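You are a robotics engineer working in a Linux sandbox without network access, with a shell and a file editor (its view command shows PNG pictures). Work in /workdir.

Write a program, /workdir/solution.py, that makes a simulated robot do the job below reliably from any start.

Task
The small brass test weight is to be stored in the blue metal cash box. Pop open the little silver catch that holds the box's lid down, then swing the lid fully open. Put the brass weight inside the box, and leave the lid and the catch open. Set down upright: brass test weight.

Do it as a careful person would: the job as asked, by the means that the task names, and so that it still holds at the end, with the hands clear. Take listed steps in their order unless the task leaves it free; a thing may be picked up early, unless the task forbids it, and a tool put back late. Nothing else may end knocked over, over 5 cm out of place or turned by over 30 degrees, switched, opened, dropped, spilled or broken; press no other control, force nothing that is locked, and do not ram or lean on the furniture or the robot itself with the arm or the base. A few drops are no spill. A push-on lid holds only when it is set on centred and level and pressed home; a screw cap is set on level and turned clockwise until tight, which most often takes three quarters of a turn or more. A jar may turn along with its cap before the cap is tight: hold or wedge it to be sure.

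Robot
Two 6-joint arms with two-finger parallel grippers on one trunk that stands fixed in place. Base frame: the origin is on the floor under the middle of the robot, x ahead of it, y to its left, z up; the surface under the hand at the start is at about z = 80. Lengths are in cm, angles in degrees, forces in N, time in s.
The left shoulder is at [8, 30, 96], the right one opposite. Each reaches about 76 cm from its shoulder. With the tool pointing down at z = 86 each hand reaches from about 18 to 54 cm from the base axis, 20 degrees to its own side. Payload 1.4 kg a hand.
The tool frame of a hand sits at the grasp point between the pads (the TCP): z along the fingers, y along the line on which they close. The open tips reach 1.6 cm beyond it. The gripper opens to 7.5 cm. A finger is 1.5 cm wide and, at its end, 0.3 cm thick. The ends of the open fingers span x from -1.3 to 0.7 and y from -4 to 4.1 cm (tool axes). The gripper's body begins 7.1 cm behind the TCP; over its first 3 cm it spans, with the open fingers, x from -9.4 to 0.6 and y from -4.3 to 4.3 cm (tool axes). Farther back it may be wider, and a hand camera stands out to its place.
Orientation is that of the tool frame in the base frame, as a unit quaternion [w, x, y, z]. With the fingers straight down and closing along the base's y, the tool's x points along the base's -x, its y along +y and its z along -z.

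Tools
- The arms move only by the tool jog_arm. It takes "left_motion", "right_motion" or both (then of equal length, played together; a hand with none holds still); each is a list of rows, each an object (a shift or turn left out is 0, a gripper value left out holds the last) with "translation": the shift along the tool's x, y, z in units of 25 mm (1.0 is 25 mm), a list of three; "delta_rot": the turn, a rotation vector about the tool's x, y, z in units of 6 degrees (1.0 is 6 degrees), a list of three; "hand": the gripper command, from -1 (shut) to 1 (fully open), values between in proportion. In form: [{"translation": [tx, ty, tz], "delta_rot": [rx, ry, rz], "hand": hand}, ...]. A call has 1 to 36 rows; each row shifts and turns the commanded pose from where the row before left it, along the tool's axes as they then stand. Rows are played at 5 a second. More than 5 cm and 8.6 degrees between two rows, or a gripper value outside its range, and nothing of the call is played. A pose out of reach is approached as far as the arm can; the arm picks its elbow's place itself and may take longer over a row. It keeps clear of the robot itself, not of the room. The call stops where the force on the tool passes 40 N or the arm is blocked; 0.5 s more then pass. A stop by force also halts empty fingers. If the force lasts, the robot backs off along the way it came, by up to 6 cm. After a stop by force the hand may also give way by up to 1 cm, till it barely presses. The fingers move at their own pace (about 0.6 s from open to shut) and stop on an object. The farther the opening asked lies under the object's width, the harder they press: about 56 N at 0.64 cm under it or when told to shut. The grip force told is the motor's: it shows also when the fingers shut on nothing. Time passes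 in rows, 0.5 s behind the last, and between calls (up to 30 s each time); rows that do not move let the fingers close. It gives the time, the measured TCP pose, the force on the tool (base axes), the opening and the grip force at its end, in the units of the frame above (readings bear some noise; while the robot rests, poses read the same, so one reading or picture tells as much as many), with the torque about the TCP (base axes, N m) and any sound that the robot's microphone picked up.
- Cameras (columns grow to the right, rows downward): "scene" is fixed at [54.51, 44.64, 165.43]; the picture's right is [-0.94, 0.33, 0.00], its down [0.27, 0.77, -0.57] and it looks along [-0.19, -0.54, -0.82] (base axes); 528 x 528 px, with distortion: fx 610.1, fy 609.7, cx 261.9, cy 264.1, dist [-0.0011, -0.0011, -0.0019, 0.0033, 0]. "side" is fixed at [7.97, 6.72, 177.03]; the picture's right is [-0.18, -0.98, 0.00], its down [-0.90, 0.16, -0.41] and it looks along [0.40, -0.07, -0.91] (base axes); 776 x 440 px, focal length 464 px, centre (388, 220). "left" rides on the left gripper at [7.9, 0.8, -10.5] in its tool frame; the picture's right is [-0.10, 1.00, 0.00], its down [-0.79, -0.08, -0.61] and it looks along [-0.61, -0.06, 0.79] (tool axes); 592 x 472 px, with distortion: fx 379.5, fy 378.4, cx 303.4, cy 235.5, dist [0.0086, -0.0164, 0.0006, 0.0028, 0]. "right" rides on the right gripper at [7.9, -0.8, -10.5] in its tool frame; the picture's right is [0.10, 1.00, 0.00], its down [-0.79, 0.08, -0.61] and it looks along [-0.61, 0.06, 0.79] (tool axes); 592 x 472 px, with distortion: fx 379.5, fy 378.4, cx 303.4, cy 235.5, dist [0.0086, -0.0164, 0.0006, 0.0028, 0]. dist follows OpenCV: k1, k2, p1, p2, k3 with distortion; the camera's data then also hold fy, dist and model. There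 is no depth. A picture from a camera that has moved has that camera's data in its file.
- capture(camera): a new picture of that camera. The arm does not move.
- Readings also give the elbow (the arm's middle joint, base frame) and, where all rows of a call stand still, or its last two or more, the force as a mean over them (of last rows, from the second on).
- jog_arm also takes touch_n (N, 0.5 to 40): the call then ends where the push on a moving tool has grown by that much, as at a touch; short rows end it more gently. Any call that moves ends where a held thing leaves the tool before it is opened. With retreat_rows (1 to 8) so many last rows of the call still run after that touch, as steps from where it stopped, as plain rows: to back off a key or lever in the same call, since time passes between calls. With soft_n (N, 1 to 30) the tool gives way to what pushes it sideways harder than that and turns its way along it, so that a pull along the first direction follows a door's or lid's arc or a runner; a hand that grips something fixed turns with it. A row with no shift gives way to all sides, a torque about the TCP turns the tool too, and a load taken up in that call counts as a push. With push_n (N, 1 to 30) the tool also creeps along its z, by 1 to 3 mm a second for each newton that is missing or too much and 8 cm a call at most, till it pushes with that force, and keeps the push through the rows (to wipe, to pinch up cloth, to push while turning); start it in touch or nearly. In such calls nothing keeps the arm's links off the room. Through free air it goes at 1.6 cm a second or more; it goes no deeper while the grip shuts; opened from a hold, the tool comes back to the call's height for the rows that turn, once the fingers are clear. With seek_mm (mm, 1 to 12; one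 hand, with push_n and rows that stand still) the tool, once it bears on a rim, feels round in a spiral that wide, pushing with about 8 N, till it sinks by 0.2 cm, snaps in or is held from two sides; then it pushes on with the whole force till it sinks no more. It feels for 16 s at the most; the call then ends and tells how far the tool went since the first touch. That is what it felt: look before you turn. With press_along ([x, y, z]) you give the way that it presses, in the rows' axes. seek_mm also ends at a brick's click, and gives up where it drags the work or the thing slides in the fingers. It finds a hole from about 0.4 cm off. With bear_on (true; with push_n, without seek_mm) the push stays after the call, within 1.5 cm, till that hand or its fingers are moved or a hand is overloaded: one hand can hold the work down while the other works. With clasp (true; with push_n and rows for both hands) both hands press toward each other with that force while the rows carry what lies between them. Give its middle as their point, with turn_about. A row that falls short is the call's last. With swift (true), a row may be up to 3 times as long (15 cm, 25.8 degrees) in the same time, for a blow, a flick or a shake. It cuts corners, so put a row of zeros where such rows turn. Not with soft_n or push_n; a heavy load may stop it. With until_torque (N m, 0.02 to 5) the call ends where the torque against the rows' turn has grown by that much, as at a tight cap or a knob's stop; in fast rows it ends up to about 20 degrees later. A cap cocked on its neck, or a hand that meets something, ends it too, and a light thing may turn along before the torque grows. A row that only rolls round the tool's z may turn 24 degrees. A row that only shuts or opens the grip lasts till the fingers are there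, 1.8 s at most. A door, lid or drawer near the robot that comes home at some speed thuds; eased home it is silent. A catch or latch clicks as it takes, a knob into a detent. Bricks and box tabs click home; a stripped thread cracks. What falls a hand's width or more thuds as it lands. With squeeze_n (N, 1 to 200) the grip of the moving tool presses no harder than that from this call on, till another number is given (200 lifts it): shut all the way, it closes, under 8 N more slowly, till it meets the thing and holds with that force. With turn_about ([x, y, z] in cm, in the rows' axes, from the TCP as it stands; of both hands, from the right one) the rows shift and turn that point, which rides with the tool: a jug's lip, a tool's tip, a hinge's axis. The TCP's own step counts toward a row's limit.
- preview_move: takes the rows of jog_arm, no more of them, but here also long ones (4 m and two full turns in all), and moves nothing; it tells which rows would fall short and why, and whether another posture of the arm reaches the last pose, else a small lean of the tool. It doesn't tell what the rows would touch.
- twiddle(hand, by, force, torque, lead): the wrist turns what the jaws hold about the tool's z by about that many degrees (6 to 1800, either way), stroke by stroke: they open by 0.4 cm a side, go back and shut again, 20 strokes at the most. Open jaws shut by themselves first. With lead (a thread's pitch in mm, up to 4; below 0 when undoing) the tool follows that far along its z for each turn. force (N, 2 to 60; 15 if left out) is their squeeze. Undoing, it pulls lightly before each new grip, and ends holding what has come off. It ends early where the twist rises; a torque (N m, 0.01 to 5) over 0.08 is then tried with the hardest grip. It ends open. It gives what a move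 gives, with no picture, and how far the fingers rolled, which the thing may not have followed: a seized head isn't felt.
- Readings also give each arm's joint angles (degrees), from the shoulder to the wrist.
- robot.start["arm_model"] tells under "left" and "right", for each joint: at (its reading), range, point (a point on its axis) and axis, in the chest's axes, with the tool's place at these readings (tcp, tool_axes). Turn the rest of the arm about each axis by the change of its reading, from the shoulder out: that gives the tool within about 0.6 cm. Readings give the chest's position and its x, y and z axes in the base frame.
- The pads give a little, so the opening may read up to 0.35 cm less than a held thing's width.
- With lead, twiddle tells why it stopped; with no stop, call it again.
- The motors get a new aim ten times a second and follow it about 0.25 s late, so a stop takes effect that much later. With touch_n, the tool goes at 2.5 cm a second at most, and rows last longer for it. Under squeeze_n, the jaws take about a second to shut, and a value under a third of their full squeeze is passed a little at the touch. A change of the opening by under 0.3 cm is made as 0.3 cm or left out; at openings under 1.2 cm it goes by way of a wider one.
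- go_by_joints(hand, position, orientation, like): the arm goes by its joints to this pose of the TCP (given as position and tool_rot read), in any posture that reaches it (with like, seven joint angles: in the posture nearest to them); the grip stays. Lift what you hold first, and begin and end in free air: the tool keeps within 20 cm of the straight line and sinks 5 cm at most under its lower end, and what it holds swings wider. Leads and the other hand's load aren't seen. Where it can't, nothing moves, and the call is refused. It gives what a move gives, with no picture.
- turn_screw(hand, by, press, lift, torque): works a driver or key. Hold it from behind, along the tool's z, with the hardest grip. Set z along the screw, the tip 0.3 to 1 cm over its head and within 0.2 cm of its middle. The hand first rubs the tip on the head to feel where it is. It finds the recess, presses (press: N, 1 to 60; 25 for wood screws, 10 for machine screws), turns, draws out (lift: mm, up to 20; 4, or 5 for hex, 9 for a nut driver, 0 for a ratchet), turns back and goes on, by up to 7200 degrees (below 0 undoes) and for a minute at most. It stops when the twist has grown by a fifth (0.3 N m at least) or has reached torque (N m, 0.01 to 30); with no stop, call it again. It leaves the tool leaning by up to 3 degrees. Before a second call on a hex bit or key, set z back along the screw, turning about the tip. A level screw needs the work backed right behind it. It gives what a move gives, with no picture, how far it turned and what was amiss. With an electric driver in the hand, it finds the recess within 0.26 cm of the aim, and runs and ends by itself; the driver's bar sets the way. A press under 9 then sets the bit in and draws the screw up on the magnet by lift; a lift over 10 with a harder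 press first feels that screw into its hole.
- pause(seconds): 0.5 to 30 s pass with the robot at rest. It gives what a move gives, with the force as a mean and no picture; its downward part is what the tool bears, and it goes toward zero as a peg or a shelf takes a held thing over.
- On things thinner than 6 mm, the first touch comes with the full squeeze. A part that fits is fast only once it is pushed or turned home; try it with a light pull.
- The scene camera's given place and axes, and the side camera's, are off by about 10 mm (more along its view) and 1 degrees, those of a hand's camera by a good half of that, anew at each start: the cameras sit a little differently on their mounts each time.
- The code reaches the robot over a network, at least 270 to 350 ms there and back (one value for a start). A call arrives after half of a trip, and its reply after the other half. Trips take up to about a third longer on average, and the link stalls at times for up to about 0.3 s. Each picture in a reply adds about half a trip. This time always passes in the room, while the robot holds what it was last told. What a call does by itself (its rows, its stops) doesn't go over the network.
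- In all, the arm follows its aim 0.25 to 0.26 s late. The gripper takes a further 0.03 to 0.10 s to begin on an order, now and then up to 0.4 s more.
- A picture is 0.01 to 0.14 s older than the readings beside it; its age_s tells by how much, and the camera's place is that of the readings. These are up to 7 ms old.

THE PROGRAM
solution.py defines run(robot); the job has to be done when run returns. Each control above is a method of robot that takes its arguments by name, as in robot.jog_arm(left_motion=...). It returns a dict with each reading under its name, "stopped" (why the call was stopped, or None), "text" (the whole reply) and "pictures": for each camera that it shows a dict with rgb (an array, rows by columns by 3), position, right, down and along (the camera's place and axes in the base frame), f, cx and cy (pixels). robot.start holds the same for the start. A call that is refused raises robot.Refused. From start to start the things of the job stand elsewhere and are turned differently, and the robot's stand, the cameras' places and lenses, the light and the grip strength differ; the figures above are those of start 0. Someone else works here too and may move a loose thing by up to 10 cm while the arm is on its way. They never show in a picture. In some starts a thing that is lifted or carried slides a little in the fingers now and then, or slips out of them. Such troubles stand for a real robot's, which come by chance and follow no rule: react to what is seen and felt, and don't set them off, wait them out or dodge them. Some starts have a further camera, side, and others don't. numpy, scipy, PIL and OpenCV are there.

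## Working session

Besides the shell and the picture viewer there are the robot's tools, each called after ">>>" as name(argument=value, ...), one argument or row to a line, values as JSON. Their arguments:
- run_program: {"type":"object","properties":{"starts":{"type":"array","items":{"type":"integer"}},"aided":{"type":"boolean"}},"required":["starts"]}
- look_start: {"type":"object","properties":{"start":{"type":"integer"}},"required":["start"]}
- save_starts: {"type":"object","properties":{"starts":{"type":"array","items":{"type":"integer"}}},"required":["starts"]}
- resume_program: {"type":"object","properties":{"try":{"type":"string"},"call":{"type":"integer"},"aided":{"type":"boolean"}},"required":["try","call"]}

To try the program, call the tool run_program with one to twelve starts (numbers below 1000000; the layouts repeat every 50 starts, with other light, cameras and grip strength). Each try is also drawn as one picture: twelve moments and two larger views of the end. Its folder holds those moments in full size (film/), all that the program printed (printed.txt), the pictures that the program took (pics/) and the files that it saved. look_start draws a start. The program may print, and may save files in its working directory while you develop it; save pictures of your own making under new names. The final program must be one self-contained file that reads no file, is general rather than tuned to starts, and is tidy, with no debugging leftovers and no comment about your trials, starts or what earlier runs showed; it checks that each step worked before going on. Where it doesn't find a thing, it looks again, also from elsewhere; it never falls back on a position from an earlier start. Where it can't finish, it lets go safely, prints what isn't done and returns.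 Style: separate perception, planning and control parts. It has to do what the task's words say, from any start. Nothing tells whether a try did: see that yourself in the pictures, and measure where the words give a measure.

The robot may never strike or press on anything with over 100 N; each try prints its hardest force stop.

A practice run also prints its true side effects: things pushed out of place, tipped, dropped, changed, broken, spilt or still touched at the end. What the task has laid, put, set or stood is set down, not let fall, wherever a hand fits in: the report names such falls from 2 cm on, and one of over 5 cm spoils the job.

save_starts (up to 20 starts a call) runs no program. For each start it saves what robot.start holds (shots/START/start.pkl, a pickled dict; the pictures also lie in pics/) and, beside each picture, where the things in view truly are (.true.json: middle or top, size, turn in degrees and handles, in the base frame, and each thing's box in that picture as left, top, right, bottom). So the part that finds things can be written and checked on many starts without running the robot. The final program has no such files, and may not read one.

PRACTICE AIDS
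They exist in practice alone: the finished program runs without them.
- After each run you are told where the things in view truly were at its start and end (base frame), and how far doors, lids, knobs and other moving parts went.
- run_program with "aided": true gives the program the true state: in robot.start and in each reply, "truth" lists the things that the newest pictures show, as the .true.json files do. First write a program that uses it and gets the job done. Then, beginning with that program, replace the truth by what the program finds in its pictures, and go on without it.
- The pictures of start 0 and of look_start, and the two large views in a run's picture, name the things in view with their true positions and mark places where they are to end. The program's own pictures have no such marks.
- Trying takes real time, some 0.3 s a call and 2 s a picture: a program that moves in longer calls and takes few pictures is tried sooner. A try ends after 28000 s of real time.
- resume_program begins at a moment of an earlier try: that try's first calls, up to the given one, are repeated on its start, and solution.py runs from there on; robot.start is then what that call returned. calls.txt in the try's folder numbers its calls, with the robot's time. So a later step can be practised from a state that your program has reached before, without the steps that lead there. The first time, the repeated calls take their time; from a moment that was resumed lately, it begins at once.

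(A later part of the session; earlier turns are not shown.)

```bash
cd /workdir; cat src/c_planning.py src/d_catch.py
```

```text
# ======================================================================================
# Planning
# ======================================================================================

CHEST = Block((-12, -42, 70), (14, 42, 88))
DOWN = np.diag([-1.0, 1.0, -1.0])
HOPELESS = -1000.0


def attitude(numbers):
    """Tool rotations from a tilt away from straight down (two numbers) and a roll."""
    numbers = np.asarray(numbers, float)
    return rotation(numbers[..., :3] * (1, 1, 0)) @ DOWN @ turn(Z, numbers[..., 2])


def reward(slack, plenty):
    """0 for plenty of slack, -1 for none, and steeply less where slack is missing."""
    share = np.minimum(np.asarray(slack, float) / plenty, 1.0)
    return np.where(share > 0, -(1 - share) ** 2, -1 + 20 * share)


def best_of(plans):
    return max((plan for plan in plans if plan), key=lambda plan: plan.score, default=None)


def reachable_first(room, judge, limit=600, rank=None):
    """Scores from a costly judge, which only gets the indices of some candidates that are within reach."""
    scores = HOPELESS + room
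    chosen = np.flatnonzero(room > 0)
    chosen = (chosen if rank is None else chosen[np.argsort(rank[chosen])])[:limit]
    if len(chosen):
        scores[chosen] = np.maximum(judge(chosen), HOPELESS / 2)
    return scores


class Space:
    """What an arm has to keep clear of: the counter, some blocks, and the other arm's spheres."""

    def __init__(self, blocks, spheres=None):
        self.blocks, self.spheres = tuple(blocks), spheres

    def plus(self, blocks):
        return Space(self.blocks + tuple(blocks), self.spheres)

    def distance(self, points, counter=True):
        gaps = points[..., 2] - TABLE if counter else np.inf
        for block in self.blocks + (CHEST,):
            gaps = np.minimum(gaps, block.distance(points))
        if self.spheres is not None:
            centres, radii = self.spheres
            flat = points.reshape(-1, 3)
            near = np.flatnonzero(((flat > centres.min(0) - 14) & (flat < centres.max(0) + 14)).all(-1))
            apart = np.full(len(flat), 8.0)
            apart[near] = (cdist(flat[near], centres) - radii).min(-1, initial=8.0)
            gaps = np.minimum(gaps, apart.reshape(gaps.shape))
        return gaps

    def gaps(self, arm, q, width):
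        """Clearance of the fingers, and of the rest of the arm."""
        centres, radii = arm.spheres(q, width)
        return split_gaps(self.distance(centres), radii)


def split_gaps(distances, radii):
    fingers = int((radii == 0).sum())
    return distances[..., :fingers].min(-1), (distances[..., fingers:] - radii[fingers:]).min(-1)


def box_obstacles(lid, catch):
    """The box's parts, with its thin walls made thicker toward the outside."""
    walls = tuple(Block(wall.low - 1.2 * (wall.high < 0) * (1, 1, 0), wall.high + 1.2 * (wall.low > 0) * (1, 1, 0))
                  for wall in WALLS)
    parts = [block.moved(catch_frame(catch)) for block in (HOOK_ARM, HOOK_BAR, WING)]
    if lid is not None:
        parts += [block.moved(lid_frame(lid)) for block in (LID, TAB)]
    return tuple(parts) + (walls if lid is not None and lid > 60 else (BODY,))


def shop_blocks(edge, box):
    """Room for the shop's own things, behind the counter's edge: low ones first, nearer on the left, then tall ones."""
    behind = apply(box, BODY.corners())[:, 0].max()
    return [Block((edge + 31.0, box[1, 3] + 15.0, 70), (200, 150, 88)),
            Block((max(edge + 40.0, behind + 2.0), -150, 70), (200, 150, 87.5)),
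            Block((max(edge + 45.0, behind + 6.0), -150, 70), (200, 150, 200))]


def stand_off(arm, T, space, width, distance=4.5):
    """The pose that is farthest in the open of those at a distance from T."""
    shifts = distance * unit(scatter(200, (-1, 1), (-1, 1), (-0.2, 1)))
    poses = shifted(T, shifts[:, None] * np.array([[0.15], [0.4], [0.7], [1.0]]))
    q, room = arm.solve(poses)
    gaps = np.minimum(*space.gaps(arm, q, width))
    return poses[(gaps[:, -1] + 3 * np.minimum(gaps.min(-1), 1.0) + np.minimum(room.min(-1), 3.0)).argmax(), -1]


def plan_route(arm, start, goal, space, width, load=None, margin=3.0):
    """Tool poses on a smooth, free way between two joint vectors, or None.

    `load` holds points on what is carried, in the tool's frame.
    """
    def curve(bends, count):
        t = np.linspace(0, 1, count)[:, None]
        bends = bends.reshape(-1, 2, 1, 6)
        return start + t * (goal - start) + 4 * t * (1 - t) * ((1 - t) * bends[:, 0] + t * bends[:, 1])

    def clearance(q):
        gaps = np.minimum(*space.gaps(arm, q, width))
        if load is not None:
            gaps = np.minimum(gaps, space.distance(apply(arm.tool(q), load)).min(-1))
        return gaps

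    first, last = clearance(np.array([start, goal]))

    def rate(bends, count):
        q = curve(bends, count)
        steps = norm(np.diff(arm.tool(q)[..., :3, 3], axis=-2)) + 0.05 * norm(np.diff(q, axis=-2))
        gone = np.c_[np.zeros(len(q)), np.cumsum(steps, -1)]
        need = np.minimum(margin, np.minimum(first + 0.25 * gone, last + 0.25 * (gone[:, -1:] - gone)))
        room = np.minimum(q - arm.limits[:, 0], arm.limits[:, 1] - q).min(-1)
        room = np.minimum(room, 0.3 * (q[..., 2] - arm.straight))
        room = room - np.minimum(2.0, np.minimum(room[:, :1], room[:, -1:]))
        return np.minimum(np.minimum(clearance(q) - need, room).min(-1), 0.0), gone[:, -1]

    def judge(bends):
        missing, length = rate(bends, 22)
        return 40 * missing - length

    bends = np.zeros(12)
    if rate(bends, 60)[0][0] < -0.1:
        spread = np.tile([25.0, 35.0, 30.0, 35.0, 30.0, 20.0], 2)
        random = np.random.default_rng(2)
        seeds = (np.tile(random.normal(size=(300, 6)), 2) + 0.5 * random.normal(size=(300, 12))) * spread
        bends, _ = evolve(judge, seeds * random.uniform(0.2, 1.0, (300, 1)), 0.4 * spread, rounds=7, size=70)
    missing, length = rate(bends, 80)
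    if missing[0] < -0.4 * margin:
        return None
    return arm.tool(curve(bends, max(2, math.ceil(length[0] / 0.7)))[0, 1:])


class Sight:
    """Points to look at, the best distance for it, and a function that rates places of the camera."""

    def __init__(self, points, distance, merit=lambda eyes: 0.0):
        self.points, self.distance, self.merit = points, distance, merit


def box_sight(box, lid, catch):
    """The whole box, from where the angle of its catch shows while it is shut, and else that of its lid."""
    catch = apply(catch_frame(catch), [(0.5, -8.7, 8.8), (-1.2, -8.9, 8.8), (0, -10.4, 6.1), (0, -10.4, 3.5)])
    rim = np.r_[grid((-12, -6, 6, 12), (-8,), (8.2,)), grid((-12, 12), (-3, 8), (8.2,))]
    if lid < 1:
        return Sight(apply(box, np.r_[rim, [(0, 8, 8.2)], catch]), 24.0,
                     lambda eyes: 1.2 * catch_aspect(apply(inverse(box), eyes)))
    top = apply(lid_frame(lid), grid((-12.2, 0, 12.2), (-8.2,), (7.8,)))
    return Sight(apply(box, np.r_[rim, top, catch[:2]]), 34.0, lambda eyes: 2.0 * np.minimum(
        norm(np.cross(unit(apply(inverse(box), eyes) - top[1]), lid_frame(lid)[:3, 2])), 0.75))


def weight_sight(weight):
    """The weight from as steeply above as may be: from aslant it looks alike whether it stands or lies."""
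    return Sight(apply(weight, WEIGHT.corners()), 24.0, lambda eyes: 3.0 * unit(eyes - weight[:3, 3])[:, 2])


def in_sight(lens, cameras, points, hiders):
    """For camera poses (n) and points (m): whether each shows, clear of the picture's edge and the fingers."""
    pixels = lens.project(points, inverse(cameras))
    seen = lens.shows(pixels) & ((pixels > 25) & (pixels < lens.size - 25)).all(-1)
    for block in hiders:
        seen &= ~block.hides(cameras[:, None, :3, 3], points)
    return seen


def plan_look(arm, lens, mount, sight, hiders, near, loyalty, space, width, margin=4.0):
    """Joints from which the hand camera has a good view of a sight, or None.

    Each degree by which the joints differ from `near` costs `loyalty`; seeing all points is worth 6.
    """
    points, distance, middle = sight.points, sight.distance, sight.points.mean(0)

    def cameras_of(numbers):
        R = attitude(numbers) @ mount[:3, :3]
        ray = unit(np.c_[numbers[:, 4:6], np.ones(len(numbers))])
        return holding(R, ray * numbers[:, 3:4], middle)

    def judge(numbers):
        cameras = cameras_of(numbers)
        q, room = arm.solve(cameras @ inverse(mount))
        change = norm((q - near) * (1, 1, 1, 1, 1, 0.6))

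        def score(chosen):
            seen = in_sight(lens, cameras[chosen], points, hiders).mean(-1)
            gaps = np.minimum(*space.gaps(arm, q[chosen], width))
            steep = np.minimum(unit(cameras[chosen, :3, 3] - middle)[:, 2], 0.6)
            return (6 * seen + reward(gaps - margin, 2.0) + 0.5 * reward(room[chosen] - 3, 10.0) + 1.5 * steep
                    - 4 * np.log(np.maximum(numbers[chosen, 3], 1) / distance) ** 2 - loyalty * change[chosen]
                    + sight.merit(cameras[chosen, :3, 3]))
        return reachable_first(room, score, rank=change * loyalty + np.arange(len(room)) % 7 / 3)

    seeds = scatter(20000, (-85, 85), (-95, 60), (-180, 180), (0.8 * distance, 1.6 * distance), (-0.4, 0.4), (-0.45, 0.1))
    numbers, _ = evolve(judge, seeds, np.array([12, 12, 20, 4, 0.12, 0.12]))
    q, room = arm.solve(cameras_of(numbers[None])[0] @ inverse(mount))
    return q if room > 1 and min(space.gaps(arm, q, width)) > margin - 1 else None


# ---- The catch ----

class CatchModel:
    """Tells how far fingers that move past the shut box turn its catch."""

    ANGLES = np.linspace(0.0, CATCH_OPEN, 31)
    LOW, CELL, SHAPE = np.array([-5.0, -11.0, 2.6]), 0.1, np.array([72, 36, 66])
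    LONGEST_JUMP = 4
    # Of each part, only this range of y counts: a finger that merely grazes a part slides off it.
    SURE_HOLD = ((-8.7, -8.4), (-8.7, -8.5), (-8.7, -8.4), (-10.2, -8.9))

    def __init__(self):
        cells = self.LOW + self.CELL * grid(*[np.arange(n) + 0.5 for n in self.SHAPE])
        self.blocked = np.zeros(len(cells), np.int32)
        for bit, angle in enumerate(self.ANGLES):
            for block, (front, back) in zip(CATCH, self.SURE_HOLD):
                core = (cells[:, 1] > front) & (cells[:, 1] < back)
                self.blocked[core & (block.moved(catch_frame(angle)).distance(cells) < 0)] |= 1 << bit
        self.blocked[np.minimum(SHUT_BOX.distance(cells), PIN.distance(cells)) < 0.04] = (1 << len(self.ANGLES)) - 1

    def push(self, angle, rotations, places):
        """The catch's angle after each of the places (..., steps, 3) of the TCP, and whether the tool gets there."""
        skin = np.rint(SKIN @ np.swapaxes(rotations, -1, -2) / self.CELL).astype(np.int32)
        places = np.floor((places - self.LOW) / self.CELL).astype(np.int32)
        index = np.full(places.shape[:-2], round(angle / self.ANGLES[1]))
        going, angles, reached = np.ones(index.shape, bool), [], []
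        for step in range(places.shape[-2]):
            cell = 0
            for axis, size in enumerate(self.SHAPE):
                cell = cell * int(size) + np.clip(skin[..., axis] + places[..., step, axis, None], 0, int(size) - 1)
            free = (~np.bitwise_or.reduce(self.blocked[cell], -1) & ((1 << len(self.ANGLES)) - 1)) >> index
            jump = np.log2(np.maximum(free & -free, 1)).astype(int)
            going = going & (free > 0) & (jump <= (self.LONGEST_JUMP if step else 0))
            index = index + jump * going
            angles.append(self.ANGLES[index])
            reached.append(going)
        return np.stack(angles, -1), np.stack(reached, -1)

    def follow(self, angle, poses):
        """The catch's angle after the tool has gone through some poses."""
        for T in np.concatenate([line(A, B, 0.15) for A, B in zip(poses, poses[1:])]):
            cells = np.clip((apply(T, SKIN) - self.LOW) / self.CELL, 0, self.SHAPE - 1).astype(int)
            blocked = self.blocked[np.ravel_multi_index(cells.T, self.SHAPE)]
            blocked = np.bitwise_or.reduce(blocked[blocked != (1 << len(self.ANGLES)) - 1])
            index = round(angle / self.ANGLES[1])
            free = [k for k in range(index, len(self.ANGLES)) if not blocked >> k & 1] + [len(self.ANGLES) - 1]
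            if free[0] - index <= self.LONGEST_JUMP:
                angle = self.ANGLES[free[0]]
        return angle


class Stroke:
    """A straight push of the shut fingers on the catch, in the box's frame."""

    def __init__(self, side, start, way, length, angle, score):
        self.side, self.start, self.way, self.length, self.angle, self.score = side, start, way, length, angle, score
        self.hover = shifted(start, -HOVER * way)


HOVER = 1.5
WOBBLES = 0.22 * np.r_[[np.zeros(3)], grid((-1, 1), (-1, 1), (-1, 1))]


def plan_stroke(model, arm, box, angle, space, now, failed=()):
    """The push that turns the catch farthest from this angle, even if the fingers are a little off.

    It keeps away from the strokes that have failed.
    """
    travel, goal = np.arange(-2.1, 4.0, 0.15), CATCH_OPEN if angle > 22 else 40.0

    def strokes(numbers):
        return holding(box[:3, :3].T @ attitude(numbers), TIP, numbers[:, 3:6]), unit(numbers[:, 6:])

    def outcome(T, way):
        places = T[:, None, None, :3, 3] + WOBBLES[:, None] + travel[:, None] * way[:, None, None]
        angles, reached = model.push(angle, T[:, None, :3, :3], places)
        angles = np.minimum(angles, goal)
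        useful = np.where(reached & (angles < angles[..., -1:]), travel + 0.15, travel[0]).max(-1)
        return angles, np.minimum(np.quantile(useful, 0.8, axis=1) + 0.2, travel[-1])

    def judge(numbers):
        T, way = strokes(numbers)
        room = np.minimum(*(arm.solve(box @ shifted(T, s * way))[1] for s in (travel[0] - HOVER, 1.0)))

        def score(chosen):
            angles, end = outcome(T[chosen], way[chosen])
            marks = np.stack([np.full(len(chosen), travel[0] - HOVER), end + 0.5], 1)
            q, ends = arm.solve(box @ shifted(T[chosen, None], marks[..., None] * way[chosen, None]))
            fingers, rest = space.gaps(arm, q, 0.0)
            effort = np.maximum(angles[..., 3:] - angles[..., :-3] - 11.0, 0).sum(-1).mean(-1) / 3
            spread = (angles.std(1) * np.gradient(angles.mean(1), axis=-1)).sum(-1) / (goal - angle + 5)
            gain = 0.6 * angles[..., -1].mean(-1) + 0.4 * angles[..., -1].min(-1) - goal
            alike = sum(np.exp(-(norm(rotation_vector(T[chosen, :3, :3] @ other.start[:3, :3].T)) / 30) ** 2)
                        for other in failed)
            return ((gain - effort * (0.25 + 0.5 * norm(way[chosen, :2])) - spread) / 4 - 1.5 * alike
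                    - 8 * np.maximum(way[chosen, 1] - 0.03, 0)
                    + 2 * reward(np.minimum(ends.min(-1), room[chosen]) - 2, 8.0)
                    + 2 * reward(rest.min(-1) - 0.7, 1.5) + 2 * reward(fingers[:, 0] - 0.5, 1.0)
                    - 0.006 * norm(q[:, 0] - now))
        return reachable_first(room - 2, score, 700)

    random = np.random.default_rng(0)
    turns = scatter(30000, (-75, 75), (-85, 45), (-180, 180))
    pointing = attitude(turns)[:, :, 2] @ box[:3, :3]
    turns, pointing = turns[pointing[:, 1] > -0.6], pointing[pointing[:, 1] > -0.6]
    results = []
    for spot in ((0.7, -8.6, 8.5), (0.4, -9.9, 6.0)):
        spots = at(catch_frame(angle), spot) + 0.35 * random.normal(size=turns.shape)
        slope = np.radians(random.uniform(0.7 * angle - 10, 25 + angle, len(turns)))
        ways = np.c_[-np.cos(slope), np.minimum(pointing[:, 1], 0) * np.sin(slope), -np.sin(slope)]
        seeds = np.c_[turns, spots, unit(ways) + 0.12 * random.normal(size=turns.shape)]
        results.append(evolve(judge, seeds, np.array([10, 10, 20] + [0.35] * 3 + [0.15] * 3), rounds=8, size=130))
    numbers, score = max(results, key=lambda result: result[1])
    T, way = strokes(numbers[None])
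    angles, end = outcome(T, way)
    return Stroke(arm.side, shifted(T[0], travel[0] * way[0]), way[0], end[0] - travel[0], angles[0, :, -1], score)
```

```bash
cd /workdir; cat src/f_weight.py src/g_control.py
```

```text
# ---- The weight ----

BODY_PITCHES, KNOB_PITCHES = np.arange(-132.0, 133.0, 6.0), np.arange(-66.0, -47.0, 3.0)
# Poses of the tool in the weight's frame: with the pads on its body, or on its knob for the longest reach.
GRASPS = np.r_[holding(DOWN @ turn(Y, BODY_PITCHES), (-0.45, 0.0, 0.15), WEIGHT_CORE),
               holding(DOWN @ turn(Y, KNOB_PITCHES), (0.15, 0.0, 0.7), (0.0, 0.0, 5.8))]
WEIGHT_HULL = np.r_[WeightMatcher.PARTS[0][:36:2], WeightMatcher.PARTS[2][-18::6]]
CLEAR_OF_REST = 2.5
TRANSFER_COST, KNOB_COST = 1.8, 2.2


def is_by_knob(grasps):
    return grasps[..., 2, 3] > 4.5


def grasp_width(grasp):
    return 2.4 if is_by_knob(grasp) else 2 * WEIGHT_RADIUS


class Hold:
    """How a hand meets the resting weight: `path` leads from the grasp straight up and then into the open."""

    def __init__(self, side, grasp, rest, path, score):
        self.side, self.grasp, self.rest, self.path, self.score = side, grasp, rest, path, score


def hold_paths(arm, tools, slant, lean, rise, shares):
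    """Paths that lift the tools, then go back along them by `slant` and lean them outward."""
    shares = np.asarray(shares)
    heights = np.r_[0.0, CLEAR_OF_REST + (rise - CLEAR_OF_REST) * shares]
    shares = np.r_[0.0, shares][:, None]
    back = -tools[:, :3, 2] * (1, 1, 0) * slant[:, None] * (rise - CLEAR_OF_REST)
    axes = unit(np.cross(tools[:, :3, 3] - arm.base, Z)) * lean[:, None]
    return pose(rotation(axes[:, None] * shares) @ tools[:, None, :3, :3],
                tools[:, None, :3, 3] + heights[:, None] * Z + back[:, None] * shares)


def plan_holds(arm, space, rests, in_box, grasps=GRASPS, effort=400):
    """For each of the grasps, the best hold at any of the weight's poses at rest, or None."""
    random = np.random.default_rng(3)
    count = 40 * effort
    rest, grasp = random.integers(len(rests), size=count), random.integers(len(grasps), size=count)
    upright = rests[rest, 2, 2] > 0.5
    spin = np.where(upright, random.uniform(0, 360, count), 180.0 * random.integers(2, size=count))
    tools = rests[rest] @ pose(turn(Z, spin)) @ grasps[grasp]
    usable = np.flatnonzero(tools[:, 2, 2] < -0.4)
    usable = usable[arm.solve(tools[usable])[1] > 2][:3 * effort]
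    rest, grasp, tools = rest[usable], grasp[usable], tools[usable]
    if in_box:
        rise, (slant, lean) = 10.2, (random.uniform(-0.4, 1, (2, len(tools))).clip(0) * [[0.9], [22.0]])
    else:
        rise, slant, lean = 7.0, np.full(len(tools), 1.5), np.zeros(len(tools))
    holds = [None] * len(grasps)
    if not len(tools):
        return holds
    paths = hold_paths(arm, tools, slant, lean, rise, (0.0, 0.5, 1.0) if in_box else (0.0, 1.0))
    q, room = arm.solve(paths)

    def score(chosen):
        fingers, others = space.gaps(arm, q[chosen], FULL_WIDTH)
        carried = apply(paths[chosen] @ inverse(grasps[grasp[chosen]])[:, None], WEIGHT_HULL)
        return (2 * reward(room[chosen].min(-1) - 2, 8.0) + 2 * reward(others.min(-1) - 0.8, 2.2)
                + 2 * reward(fingers.min(-1) - 0.2, 1.1) + 2 * reward(space.distance(carried, False).min((-1, -2)) - 0.6, 1.6)
                - 0.6 * (1 + tools[chosen, 2, 2]) - 0.01 * lean[chosen] - 0.2 * slant[chosen] * in_box
                - KNOB_COST * is_by_knob(grasps[grasp[chosen]])
                - 0.04 * in_box * norm(rests[rest[chosen], :3, 3] - rests[:, :3, 3].mean(0)))

    scores = reachable_first(room.min(-1) - 2, score, effort)
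    for index in np.argsort(scores):
        if scores[index] > -20:
            holds[grasp[index]] = Hold(arm.side, grasps[grasp[index]], rests[rest[index]], paths[index], scores[index])
    return holds


def spots_in_box(box):
    """Poses of the weight all over the box's floor."""
    return box @ standing(grid(np.arange(-9.0, 9.1, 0.5), np.arange(-5.0, 5.1, 0.5), (FLOOR,)))


def spots_on_counter(box, edge, space):
    """Free places on the counter on both sides of the box, well behind its edge."""
    spots = grid(edge + np.array([6.0, 12.0, 19.0]), box[1, 3] + np.arange(-22.0, 42.0, 4.5), (TABLE,))
    free = np.minimum(space.distance(spots + 3.0 * Z, False), BODY.moved(box).distance(spots + 3.0 * Z))
    return spots[(free > 5.5) & (spots[:, 1] > -36.0)]


def plan_transfer(arms, spaces, weight, box, edge):
    """The first pair of holds, to pick the weight up and to put it down, on its best way into the box; or None.

    Where no hand can do it in one go, the weight is set down on the counter and grasped anew.
    """
    def table(rests, in_box, effort):
        return [hold for side in SIDES for hold in plan_holds(arms[side], spaces[side], rests, in_box, effort=effort)]

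    def scores(holds):
        return np.array([HOPELESS if hold is None else hold.score for hold in holds])

    picks = table(weight[None], is_in_box(weight, box), 700)
    puts = table(spots_in_box(box), True, 3000)
    worth = scores(puts)
    if (scores(picks) + worth).max() < -TRANSFER_COST - 0.6:
        spots = spots_on_counter(box, edge, spaces[SIDES[0]])
        rests = list(standing(spots))
        if weight[2, 2] < 0.5:
            rests += [lying(spot, direction) for spot in spots[spots[:, 0] > edge + 10][::3] for direction in range(0, 360, 45)]
        relays = [table(rest[None], False, 130) for rest in rests]
        for _ in range(3):
            for relay in relays:
                onward = scores(relay) + (scores(relay) + worth).max() - TRANSFER_COST
                puts = [hold if new > old else put for hold, put, new, old in zip(relay, puts, onward, worth)]
                worth = np.maximum(worth, onward)
    best = (scores(picks) + worth).argmax()
    return (picks[best], puts[best]) if picks[best] and puts[best] else None


# ---- Choosing among hands, ways and places ----

class Planner:
    """Makes the plans for the scene as it is known, and the hands as they stand."""

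    HARDEST_ANGLE = 52.0
    DRAG_COST = 1.3
    # Pulls and turns that keep the box near its home, then some that have to be undone, each with its cost.
    DETOURS = ((2.0, 20.0, DRAG_COST), (4.0, 45.0, 2.0), (4.0, 70.0, 2.4))

    def __init__(self, scene, hands):
        self.scene, self.hands, self.catch_model = scene, hands, CatchModel()
        self.failed_strokes, self.tried_swings = [], []

    def space(self, side, box=None, lid="as it is", weight=True):
        """The obstacles for one arm: maybe with the box elsewhere, its lid at another angle or None, or no weight."""
        scene, other = self.scene, self.hands[SIDES[side == "left"]]
        box = scene.box if box is None else box
        blocks = [block.moved(box) for block in box_obstacles(scene.lid if lid == "as it is" else lid, scene.catch)]
        if weight and scene.weight is not None:
            blocks.append(WEIGHT.moved(scene.weight))
        centres, radii = other.arm.spheres(other.rest if self.hands[side].is_parked() else other.joints, FULL_WIDTH)
        keep = (radii > 0) | (np.arange(len(radii)) % 6 == 0)
        return Space(blocks + shop_blocks(scene.edge, box), (centres[keep], radii[keep] + 2.0))

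    def route(self, hand, goal):
        load = None if hand.grasp is None else apply(inverse(hand.grasp), WEIGHT_HULL)
        for margin in (3.5, 2.0):
            route = plan_route(hand.arm, hand.joints, goal, self.space(hand.side), hand.width, load, margin)
            if route is not None:
                return route
        return None

    def look(self, hand, sight, near, loyalty):
        hiders = [block.moved(self.scene.box).grown(-0.15) for block in solid_parts(self.scene.lid)]
        return plan_look(hand.arm, hand.lens(), self.scene.tracker.mounts[hand.side], sight, hiders, near, loyalty,
                         self.space(hand.side), hand.width)

    def stroke(self, sides, angle, box):
        return best_of(plan_stroke(self.catch_model, self.hands[side].arm, box, angle, self.space(side, box),
                                   self.hands[side].joints, self.failed_strokes) for side in sides)

    def swing(self, sides, box):
        lid, found = self.scene.lid, []
        for side in sides:
            arm, joints, space = self.hands[side].arm, self.hands[side].joints, self.space(side, box, None)
            found += [plan_pinch(arm, box, swinging(lid), space, joints),
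                      plan_shove(arm, box, lid, space, joints) if lid > 10
                      else plan_prise(arm, box, max(self.scene.catch, 60.0), space, joints)]
        for swing in filter(None, found):
            again = sum((tried.side, tried.held) == (swing.side, swing.held) for tried in self.tried_swings)
            swing.score -= 1.5 * again if lid < 1 else 1.5 * (swing.held > 0)
        return best_of(found)

    def drag(self, sides, move):
        """How to slide the box toward a pose in its present frame: by its tab while it is shut, or by a push; or None."""
        scene, found = self.scene, []
        for hand in map(self.hands.get, sides):
            found.append(plan_nudge(hand.arm, scene.box, move, scene.lid, scene.catch, self.space(hand.side), hand.joints))
            if scene.lid < 1:
                found.append(plan_pinch(hand.arm, scene.box, sliding(move), self.space(hand.side, scene.box, None), hand.joints))
        return best_of(drag for drag in filter(None, found) if drag.score > -12)

    def places(self, pull, spins):
        """Poses of the box that are drawn toward the robot and turned from its home, on a way clear of the weight."""
        scene = self.scene
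        home = scene.box @ scene.home
        shift = pull * unit(min((hand.arm.base - home[:3, 3] for hand in self.hands.values()), key=norm) * (1, 1, 0))
        shift[0] = min(0.0, max(shift[0], scene.edge + 7.5 - home[0, 3]))
        goals = [shifted(home @ pose(turn(Z, spin)), shift) for spin in spins]
        return [goal for goal in goals if scene.weight is None or min(
            BODY.moved(box).distance(at(scene.weight, WEIGHT_CORE)) for box in blend(scene.box, goal, np.linspace(0.2, 1, 5))) > 4]

    def best_place(self, rate, best, offers):
        """The best of (worth, move of the box or None, side), and the offers of a pose and its cost, rated by a function."""
        for goal, cost in offers:
            drag = self.drag(SIDES, inverse(self.scene.box) @ goal) if best[0] < -1.1 - cost else None
            if drag:
                worth, side = rate(self.scene.box @ drag.slide())
                best = max(best, (worth - cost + 0.5 * drag.score, drag.slide(), side), key=lambda entry: entry[0])
        return best[1:]

    def place_for_catch(self):
        """How the box should be moved for its catch to be within reach (None: not at all), and the hand for the catch."""
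        def rate(box):
            stroke = self.stroke(SIDES, max(self.scene.catch, self.HARDEST_ANGLE), box)
            return stroke.score, stroke.side

        worth, side = rate(self.scene.box)
        return self.best_place(rate, (worth, None, side), [(goal, cost) for pull, spin, cost in self.DETOURS
                                                           for goal in self.places(pull, (-spin, spin))])

    def place_for_lid(self):
        """How the box should be moved to be near its home, with its lid and its floor within reach, and the lid's hand."""
        def rate(box):
            swing = self.swing(SIDES, box)
            hold = best_of(hold for side, hand in self.hands.items() for hold in plan_holds(
                hand.arm, self.space(side, box, LID_OPEN, False), spots_in_box(box), True, effort=1000))
            return swing.score + (hold.score if hold else -20.0), swing.side

        worth, side = rate(self.scene.box) if self.scene.is_near_home(3.2, 25.0) else (HOPELESS, SIDES[0])
        pull, spin, cost = self.DETOURS[0]
        return self.best_place(rate, (worth, None, side), [(goal, cost) for goal in self.places(pull, (0.0, -spin, spin))])

    def transfer(self):
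        scene = self.scene
        return plan_transfer({side: hand.arm for side, hand in self.hands.items()},
                             {side: self.space(side, weight=False) for side in SIDES}, scene.weight, scene.box, scene.edge)

    def place_for_load(self, hand):
        """The best hold to put the carried weight down: in the box, or else on the counter; or None."""
        box, space = self.scene.box, self.space(hand.side)
        spots = spots_on_counter(box, self.scene.edge, space)
        for rests, in_box, least in ((spots_in_box(box), True, -3.5), (standing(spots), False, -20),
                                     (np.concatenate([lying(spots, way) for way in range(0, 360, 45)]), False, -20)):
            hold = plan_holds(hand.arm, space, rests, in_box, hand.grasp[None], 600)[0]
            if hold and hold.score > least - KNOB_COST * is_by_knob(hand.grasp):
                return hold
        return None


# ======================================================================================
# Control
# ======================================================================================

class Failed(Exception):
    """A step did not work."""


def read_pose(reply, side):
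    w, x, y, z = reply[side + "_tool_rot"]
    return pose(Rotation.from_quat([x, y, z, w]).as_matrix(), reply[side + "_position"])


class Hand:
    """Moves one arm. Poses are true ones, as far as the tracker knows the errors of the readings.

    While it carries the weight, `grasp` is the tool's pose in the weight's frame.
    """

    # How far friction makes each joint trail its command as a rule, and how far it may be driven against a load.
    SLACK = np.array([0.22, 0.5, 0.4, 0.35, 0.45, 0.3])
    MOST_STRAIN = np.array([2.0, 3.0, 3.5, 5.0, 5.0, 6.0])

    def __init__(self, robot, side, tracker):
        self.robot, self.side, self.tracker, self.nominal = robot, side, tracker, tracker.arms[side]
        self.read(robot.start)
        self.aim, self.opening, self.grasp, self.rest = self.joints.copy(), FULL_WIDTH, None, None
        self.slack, self.sag, self.strain = self.SLACK.copy(), np.zeros(6), np.zeros(6)

    def read(self, reply):
        self.joints, self.width = self.nominal.solve(read_pose(reply, self.side))[0], reply[self.side + "_width"]
        self.overstretched = reply[self.side + "_joint angles"][MOVING_JOINTS[2]] < self.nominal.straight - 1.0

    @property
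    def arm(self):
        return self.tracker.arm(self.side)

    @property
    def pose(self):
        return self.arm.tool(self.joints)

    @property
    def offset(self):
        """What is added to the joints' commands for the arm's own weight and for its load."""
        return self.sag + self.strain

    def is_parked(self):
        return norm(self.joints - self.rest) < 6

    def can_reach(self, poses, shortfall):
        """Whether the fingertips get within a distance of each of the poses."""
        joints = np.clip(self.arm.solve(poses)[0], *self.nominal.limits.T)
        return norm(at(self.arm.tool(joints) - poses, TIP)).max() < shortfall

    def lens(self):
        """A view that tells which part of the camera's picture the fingers leave free."""
        view = View(self.robot.start["pictures"][self.side], self.side)
        view.cover_hand(self.tracker.mounts[self.side], self.width)
        return view

    def play(self, joints, opening=None, **options):
        """Commands the joint vectors, one a row. Raises Failed where the robot stops the move."""
        limits = self.nominal.limits + (0.3, -0.3)
        limits[2, 0] = self.nominal.straight + LEAST_BEND - 3.0
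        self.opening = self.opening if opening is None else opening
        rows, last = [], self.nominal.tool(self.aim)
        for q in np.clip(joints, limits[:, 0], limits[:, 1]):
            for T in line(last, self.nominal.tool(q), 4.8, 8.3):
                step, last = inverse(last) @ T, T
                rows.append({"translation": (step[:3, 3] / 2.5).tolist(), "hand": 2 * self.opening / FULL_WIDTH - 1,
                             "delta_rot": (rotation_vector(step[:3, :3]) / 6).tolist()})
            self.aim = q
        was_overstretched = self.overstretched
        for first in range(0, len(rows), 36):
            reply = self.robot.jog_arm(**{self.side + "_motion": rows[first:first + 36]}, **options)
            self.read(reply)
            if reply["stopped"]:
                self.aim = self.joints
                raise Failed(f"the {self.side} arm was stopped: {reply['stopped']}")
        if self.overstretched and not was_overstretched:
            raise Failed(f"the {self.side} elbow has been pushed past straight")

    def follow(self, poses, pace=3.5, loaded=False):
        """Goes along closely spaced poses, at most `pace` a row, gently at both ends.

        Where it ends tells of the load, or else of the joints' sag and friction.
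        """
        path = np.r_[[self.joints], self.arm.solve(np.asarray(poses))[0]]
        tools = self.nominal.tool(path)
        steps = inverse(tools[:-1]) @ tools[1:]
        effort = np.maximum(norm(steps[:, :3, 3]) / pace, norm(rotation_vector(steps[:, :3, :3])) / min(7.5, 3 * pace))
        effort = np.r_[0.0, np.cumsum(effort + 1e-6)]
        time = np.linspace(0, 1, math.ceil(1.35 * effort[-1]) + 1)
        marks = effort[-1] * (time - 0.3 * np.sin(2 * np.pi * time) / (2 * np.pi))
        path = np.stack([np.interp(marks, effort, joint) for joint in path.T], -1)
        lead, aims = self.lead(), []
        for before, q in zip(path, path[1:]):
            lead = np.clip(lead + 3 * (q - before), -self.slack, self.slack)
            aims.append(q + lead + self.offset)
        self.play(aims)
        error, way = path[-1] - self.joints, np.sign(lead) * (np.abs(lead) > 0.9 * self.slack)
        if loaded:
            self.strain = np.clip(self.strain + 0.7 * error, -self.MOST_STRAIN, self.MOST_STRAIN)
        else:
            self.sag += 0.25 * np.clip(error, -1, 1) * np.abs(way)
            if pace <= 1.5:
                self.slack = np.clip(self.slack + 0.3 * way * np.clip(error, -1, 1), 0.5 * self.SLACK, 2.5 * self.SLACK)

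    def lead(self):
        """How far the command is ahead of each joint for its friction."""
        return np.clip(self.aim - self.joints - self.offset, -self.slack, self.slack)

    def move(self, target, pace=1.5):
        self.follow(line(self.pose, target, 0.5), pace)

    def work(self, poses, stretch=3.0, pace=1.2, tolerance=0.25):
        """Goes along poses with a load, which it learns stretch by stretch, and presses on to the last one."""
        length = norm(np.diff(at(poses, TIP), axis=0)).sum()
        for part in np.array_split(poses, min(len(poses), math.ceil(length / stretch + 0.01))):
            self.follow(part, pace, True)
        for _ in range(3):
            if norm(self.miss(poses[-1])) > tolerance:
                self.follow(poses[-1:], pace, True)

    def aim_for(self, goal):
        """The command that brings the joints from rest to a goal near by."""
        error, lead = goal - self.joints, self.aim - self.joints - self.offset
        way = np.sign(error) * (np.abs(error) > 0.15)
        lead = np.where((way != 0) & (way * lead < 0.6 * self.slack), 0.6 * way * self.slack, lead)
        return goal + np.clip(lead, -3.5 * self.SLACK, 3.5 * self.SLACK) + self.offset

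    def miss(self, target):
        return at(target, TIP) - at(self.pose, TIP)

    def settle(self, target, tolerance=0.13, tries=5):
        """Works the fingertips onto a pose near by. Returns how far off they stay."""
        for _ in range(tries):
            if norm(self.miss(target)) < tolerance:
                break
            self.play([self.aim_for(self.arm.solve(target)[0])])
        return norm(self.miss(target))

    def push(self, start, way, length, give, step=0.4):
        """Goes along a line step by step, till its end or till the hand trails by `give`.

        Returns the poses passed, and how much of the length is left.
        """
        passed, side_step, lead = [self.pose], np.zeros(3), self.lead()
        travel, before = -self.miss(start) @ way, self.joints
        while True:
            gone = -self.miss(start) @ way
            if gone > length - 0.08 or travel - gone > give:
                return np.array(passed), length - gone
            if len(passed) > 1:
                side_step = np.clip(side_step + 0.5 * (self.miss(start) + gone * way), -0.6, 0.6)
            travel += np.clip(length - gone, 0.25, step)
            q = self.arm.solve(shifted(start, travel * way + side_step))[0]
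            lead, before = np.clip(lead + 1.5 * (q - before), -self.slack, self.slack), q
            self.play([q + lead + self.offset])
            passed.append(self.pose)

    def grip(self, opening, squeeze=200):
        self.play([self.aim] * 2, opening, squeeze_n=squeeze)

    def mend_elbow(self):
        """Brings back an elbow that is past straight: with the arm raised, the wrist's limit forces it through."""
        raised = np.minimum(self.joints, (np.inf, 30.0, np.inf, np.inf, np.inf, np.inf))
        bent = np.r_[raised[:3], self.nominal.limits[3, 1], raised[4:]]
        self.follow(self.arm.tool(np.r_[np.linspace(self.joints, raised, 30), np.linspace(raised, bent, 30)]))

    def relax(self):
        """Stops pressing and bearing."""
        self.strain = np.zeros(6)
        self.play([self.joints + self.sag] * 2)
```

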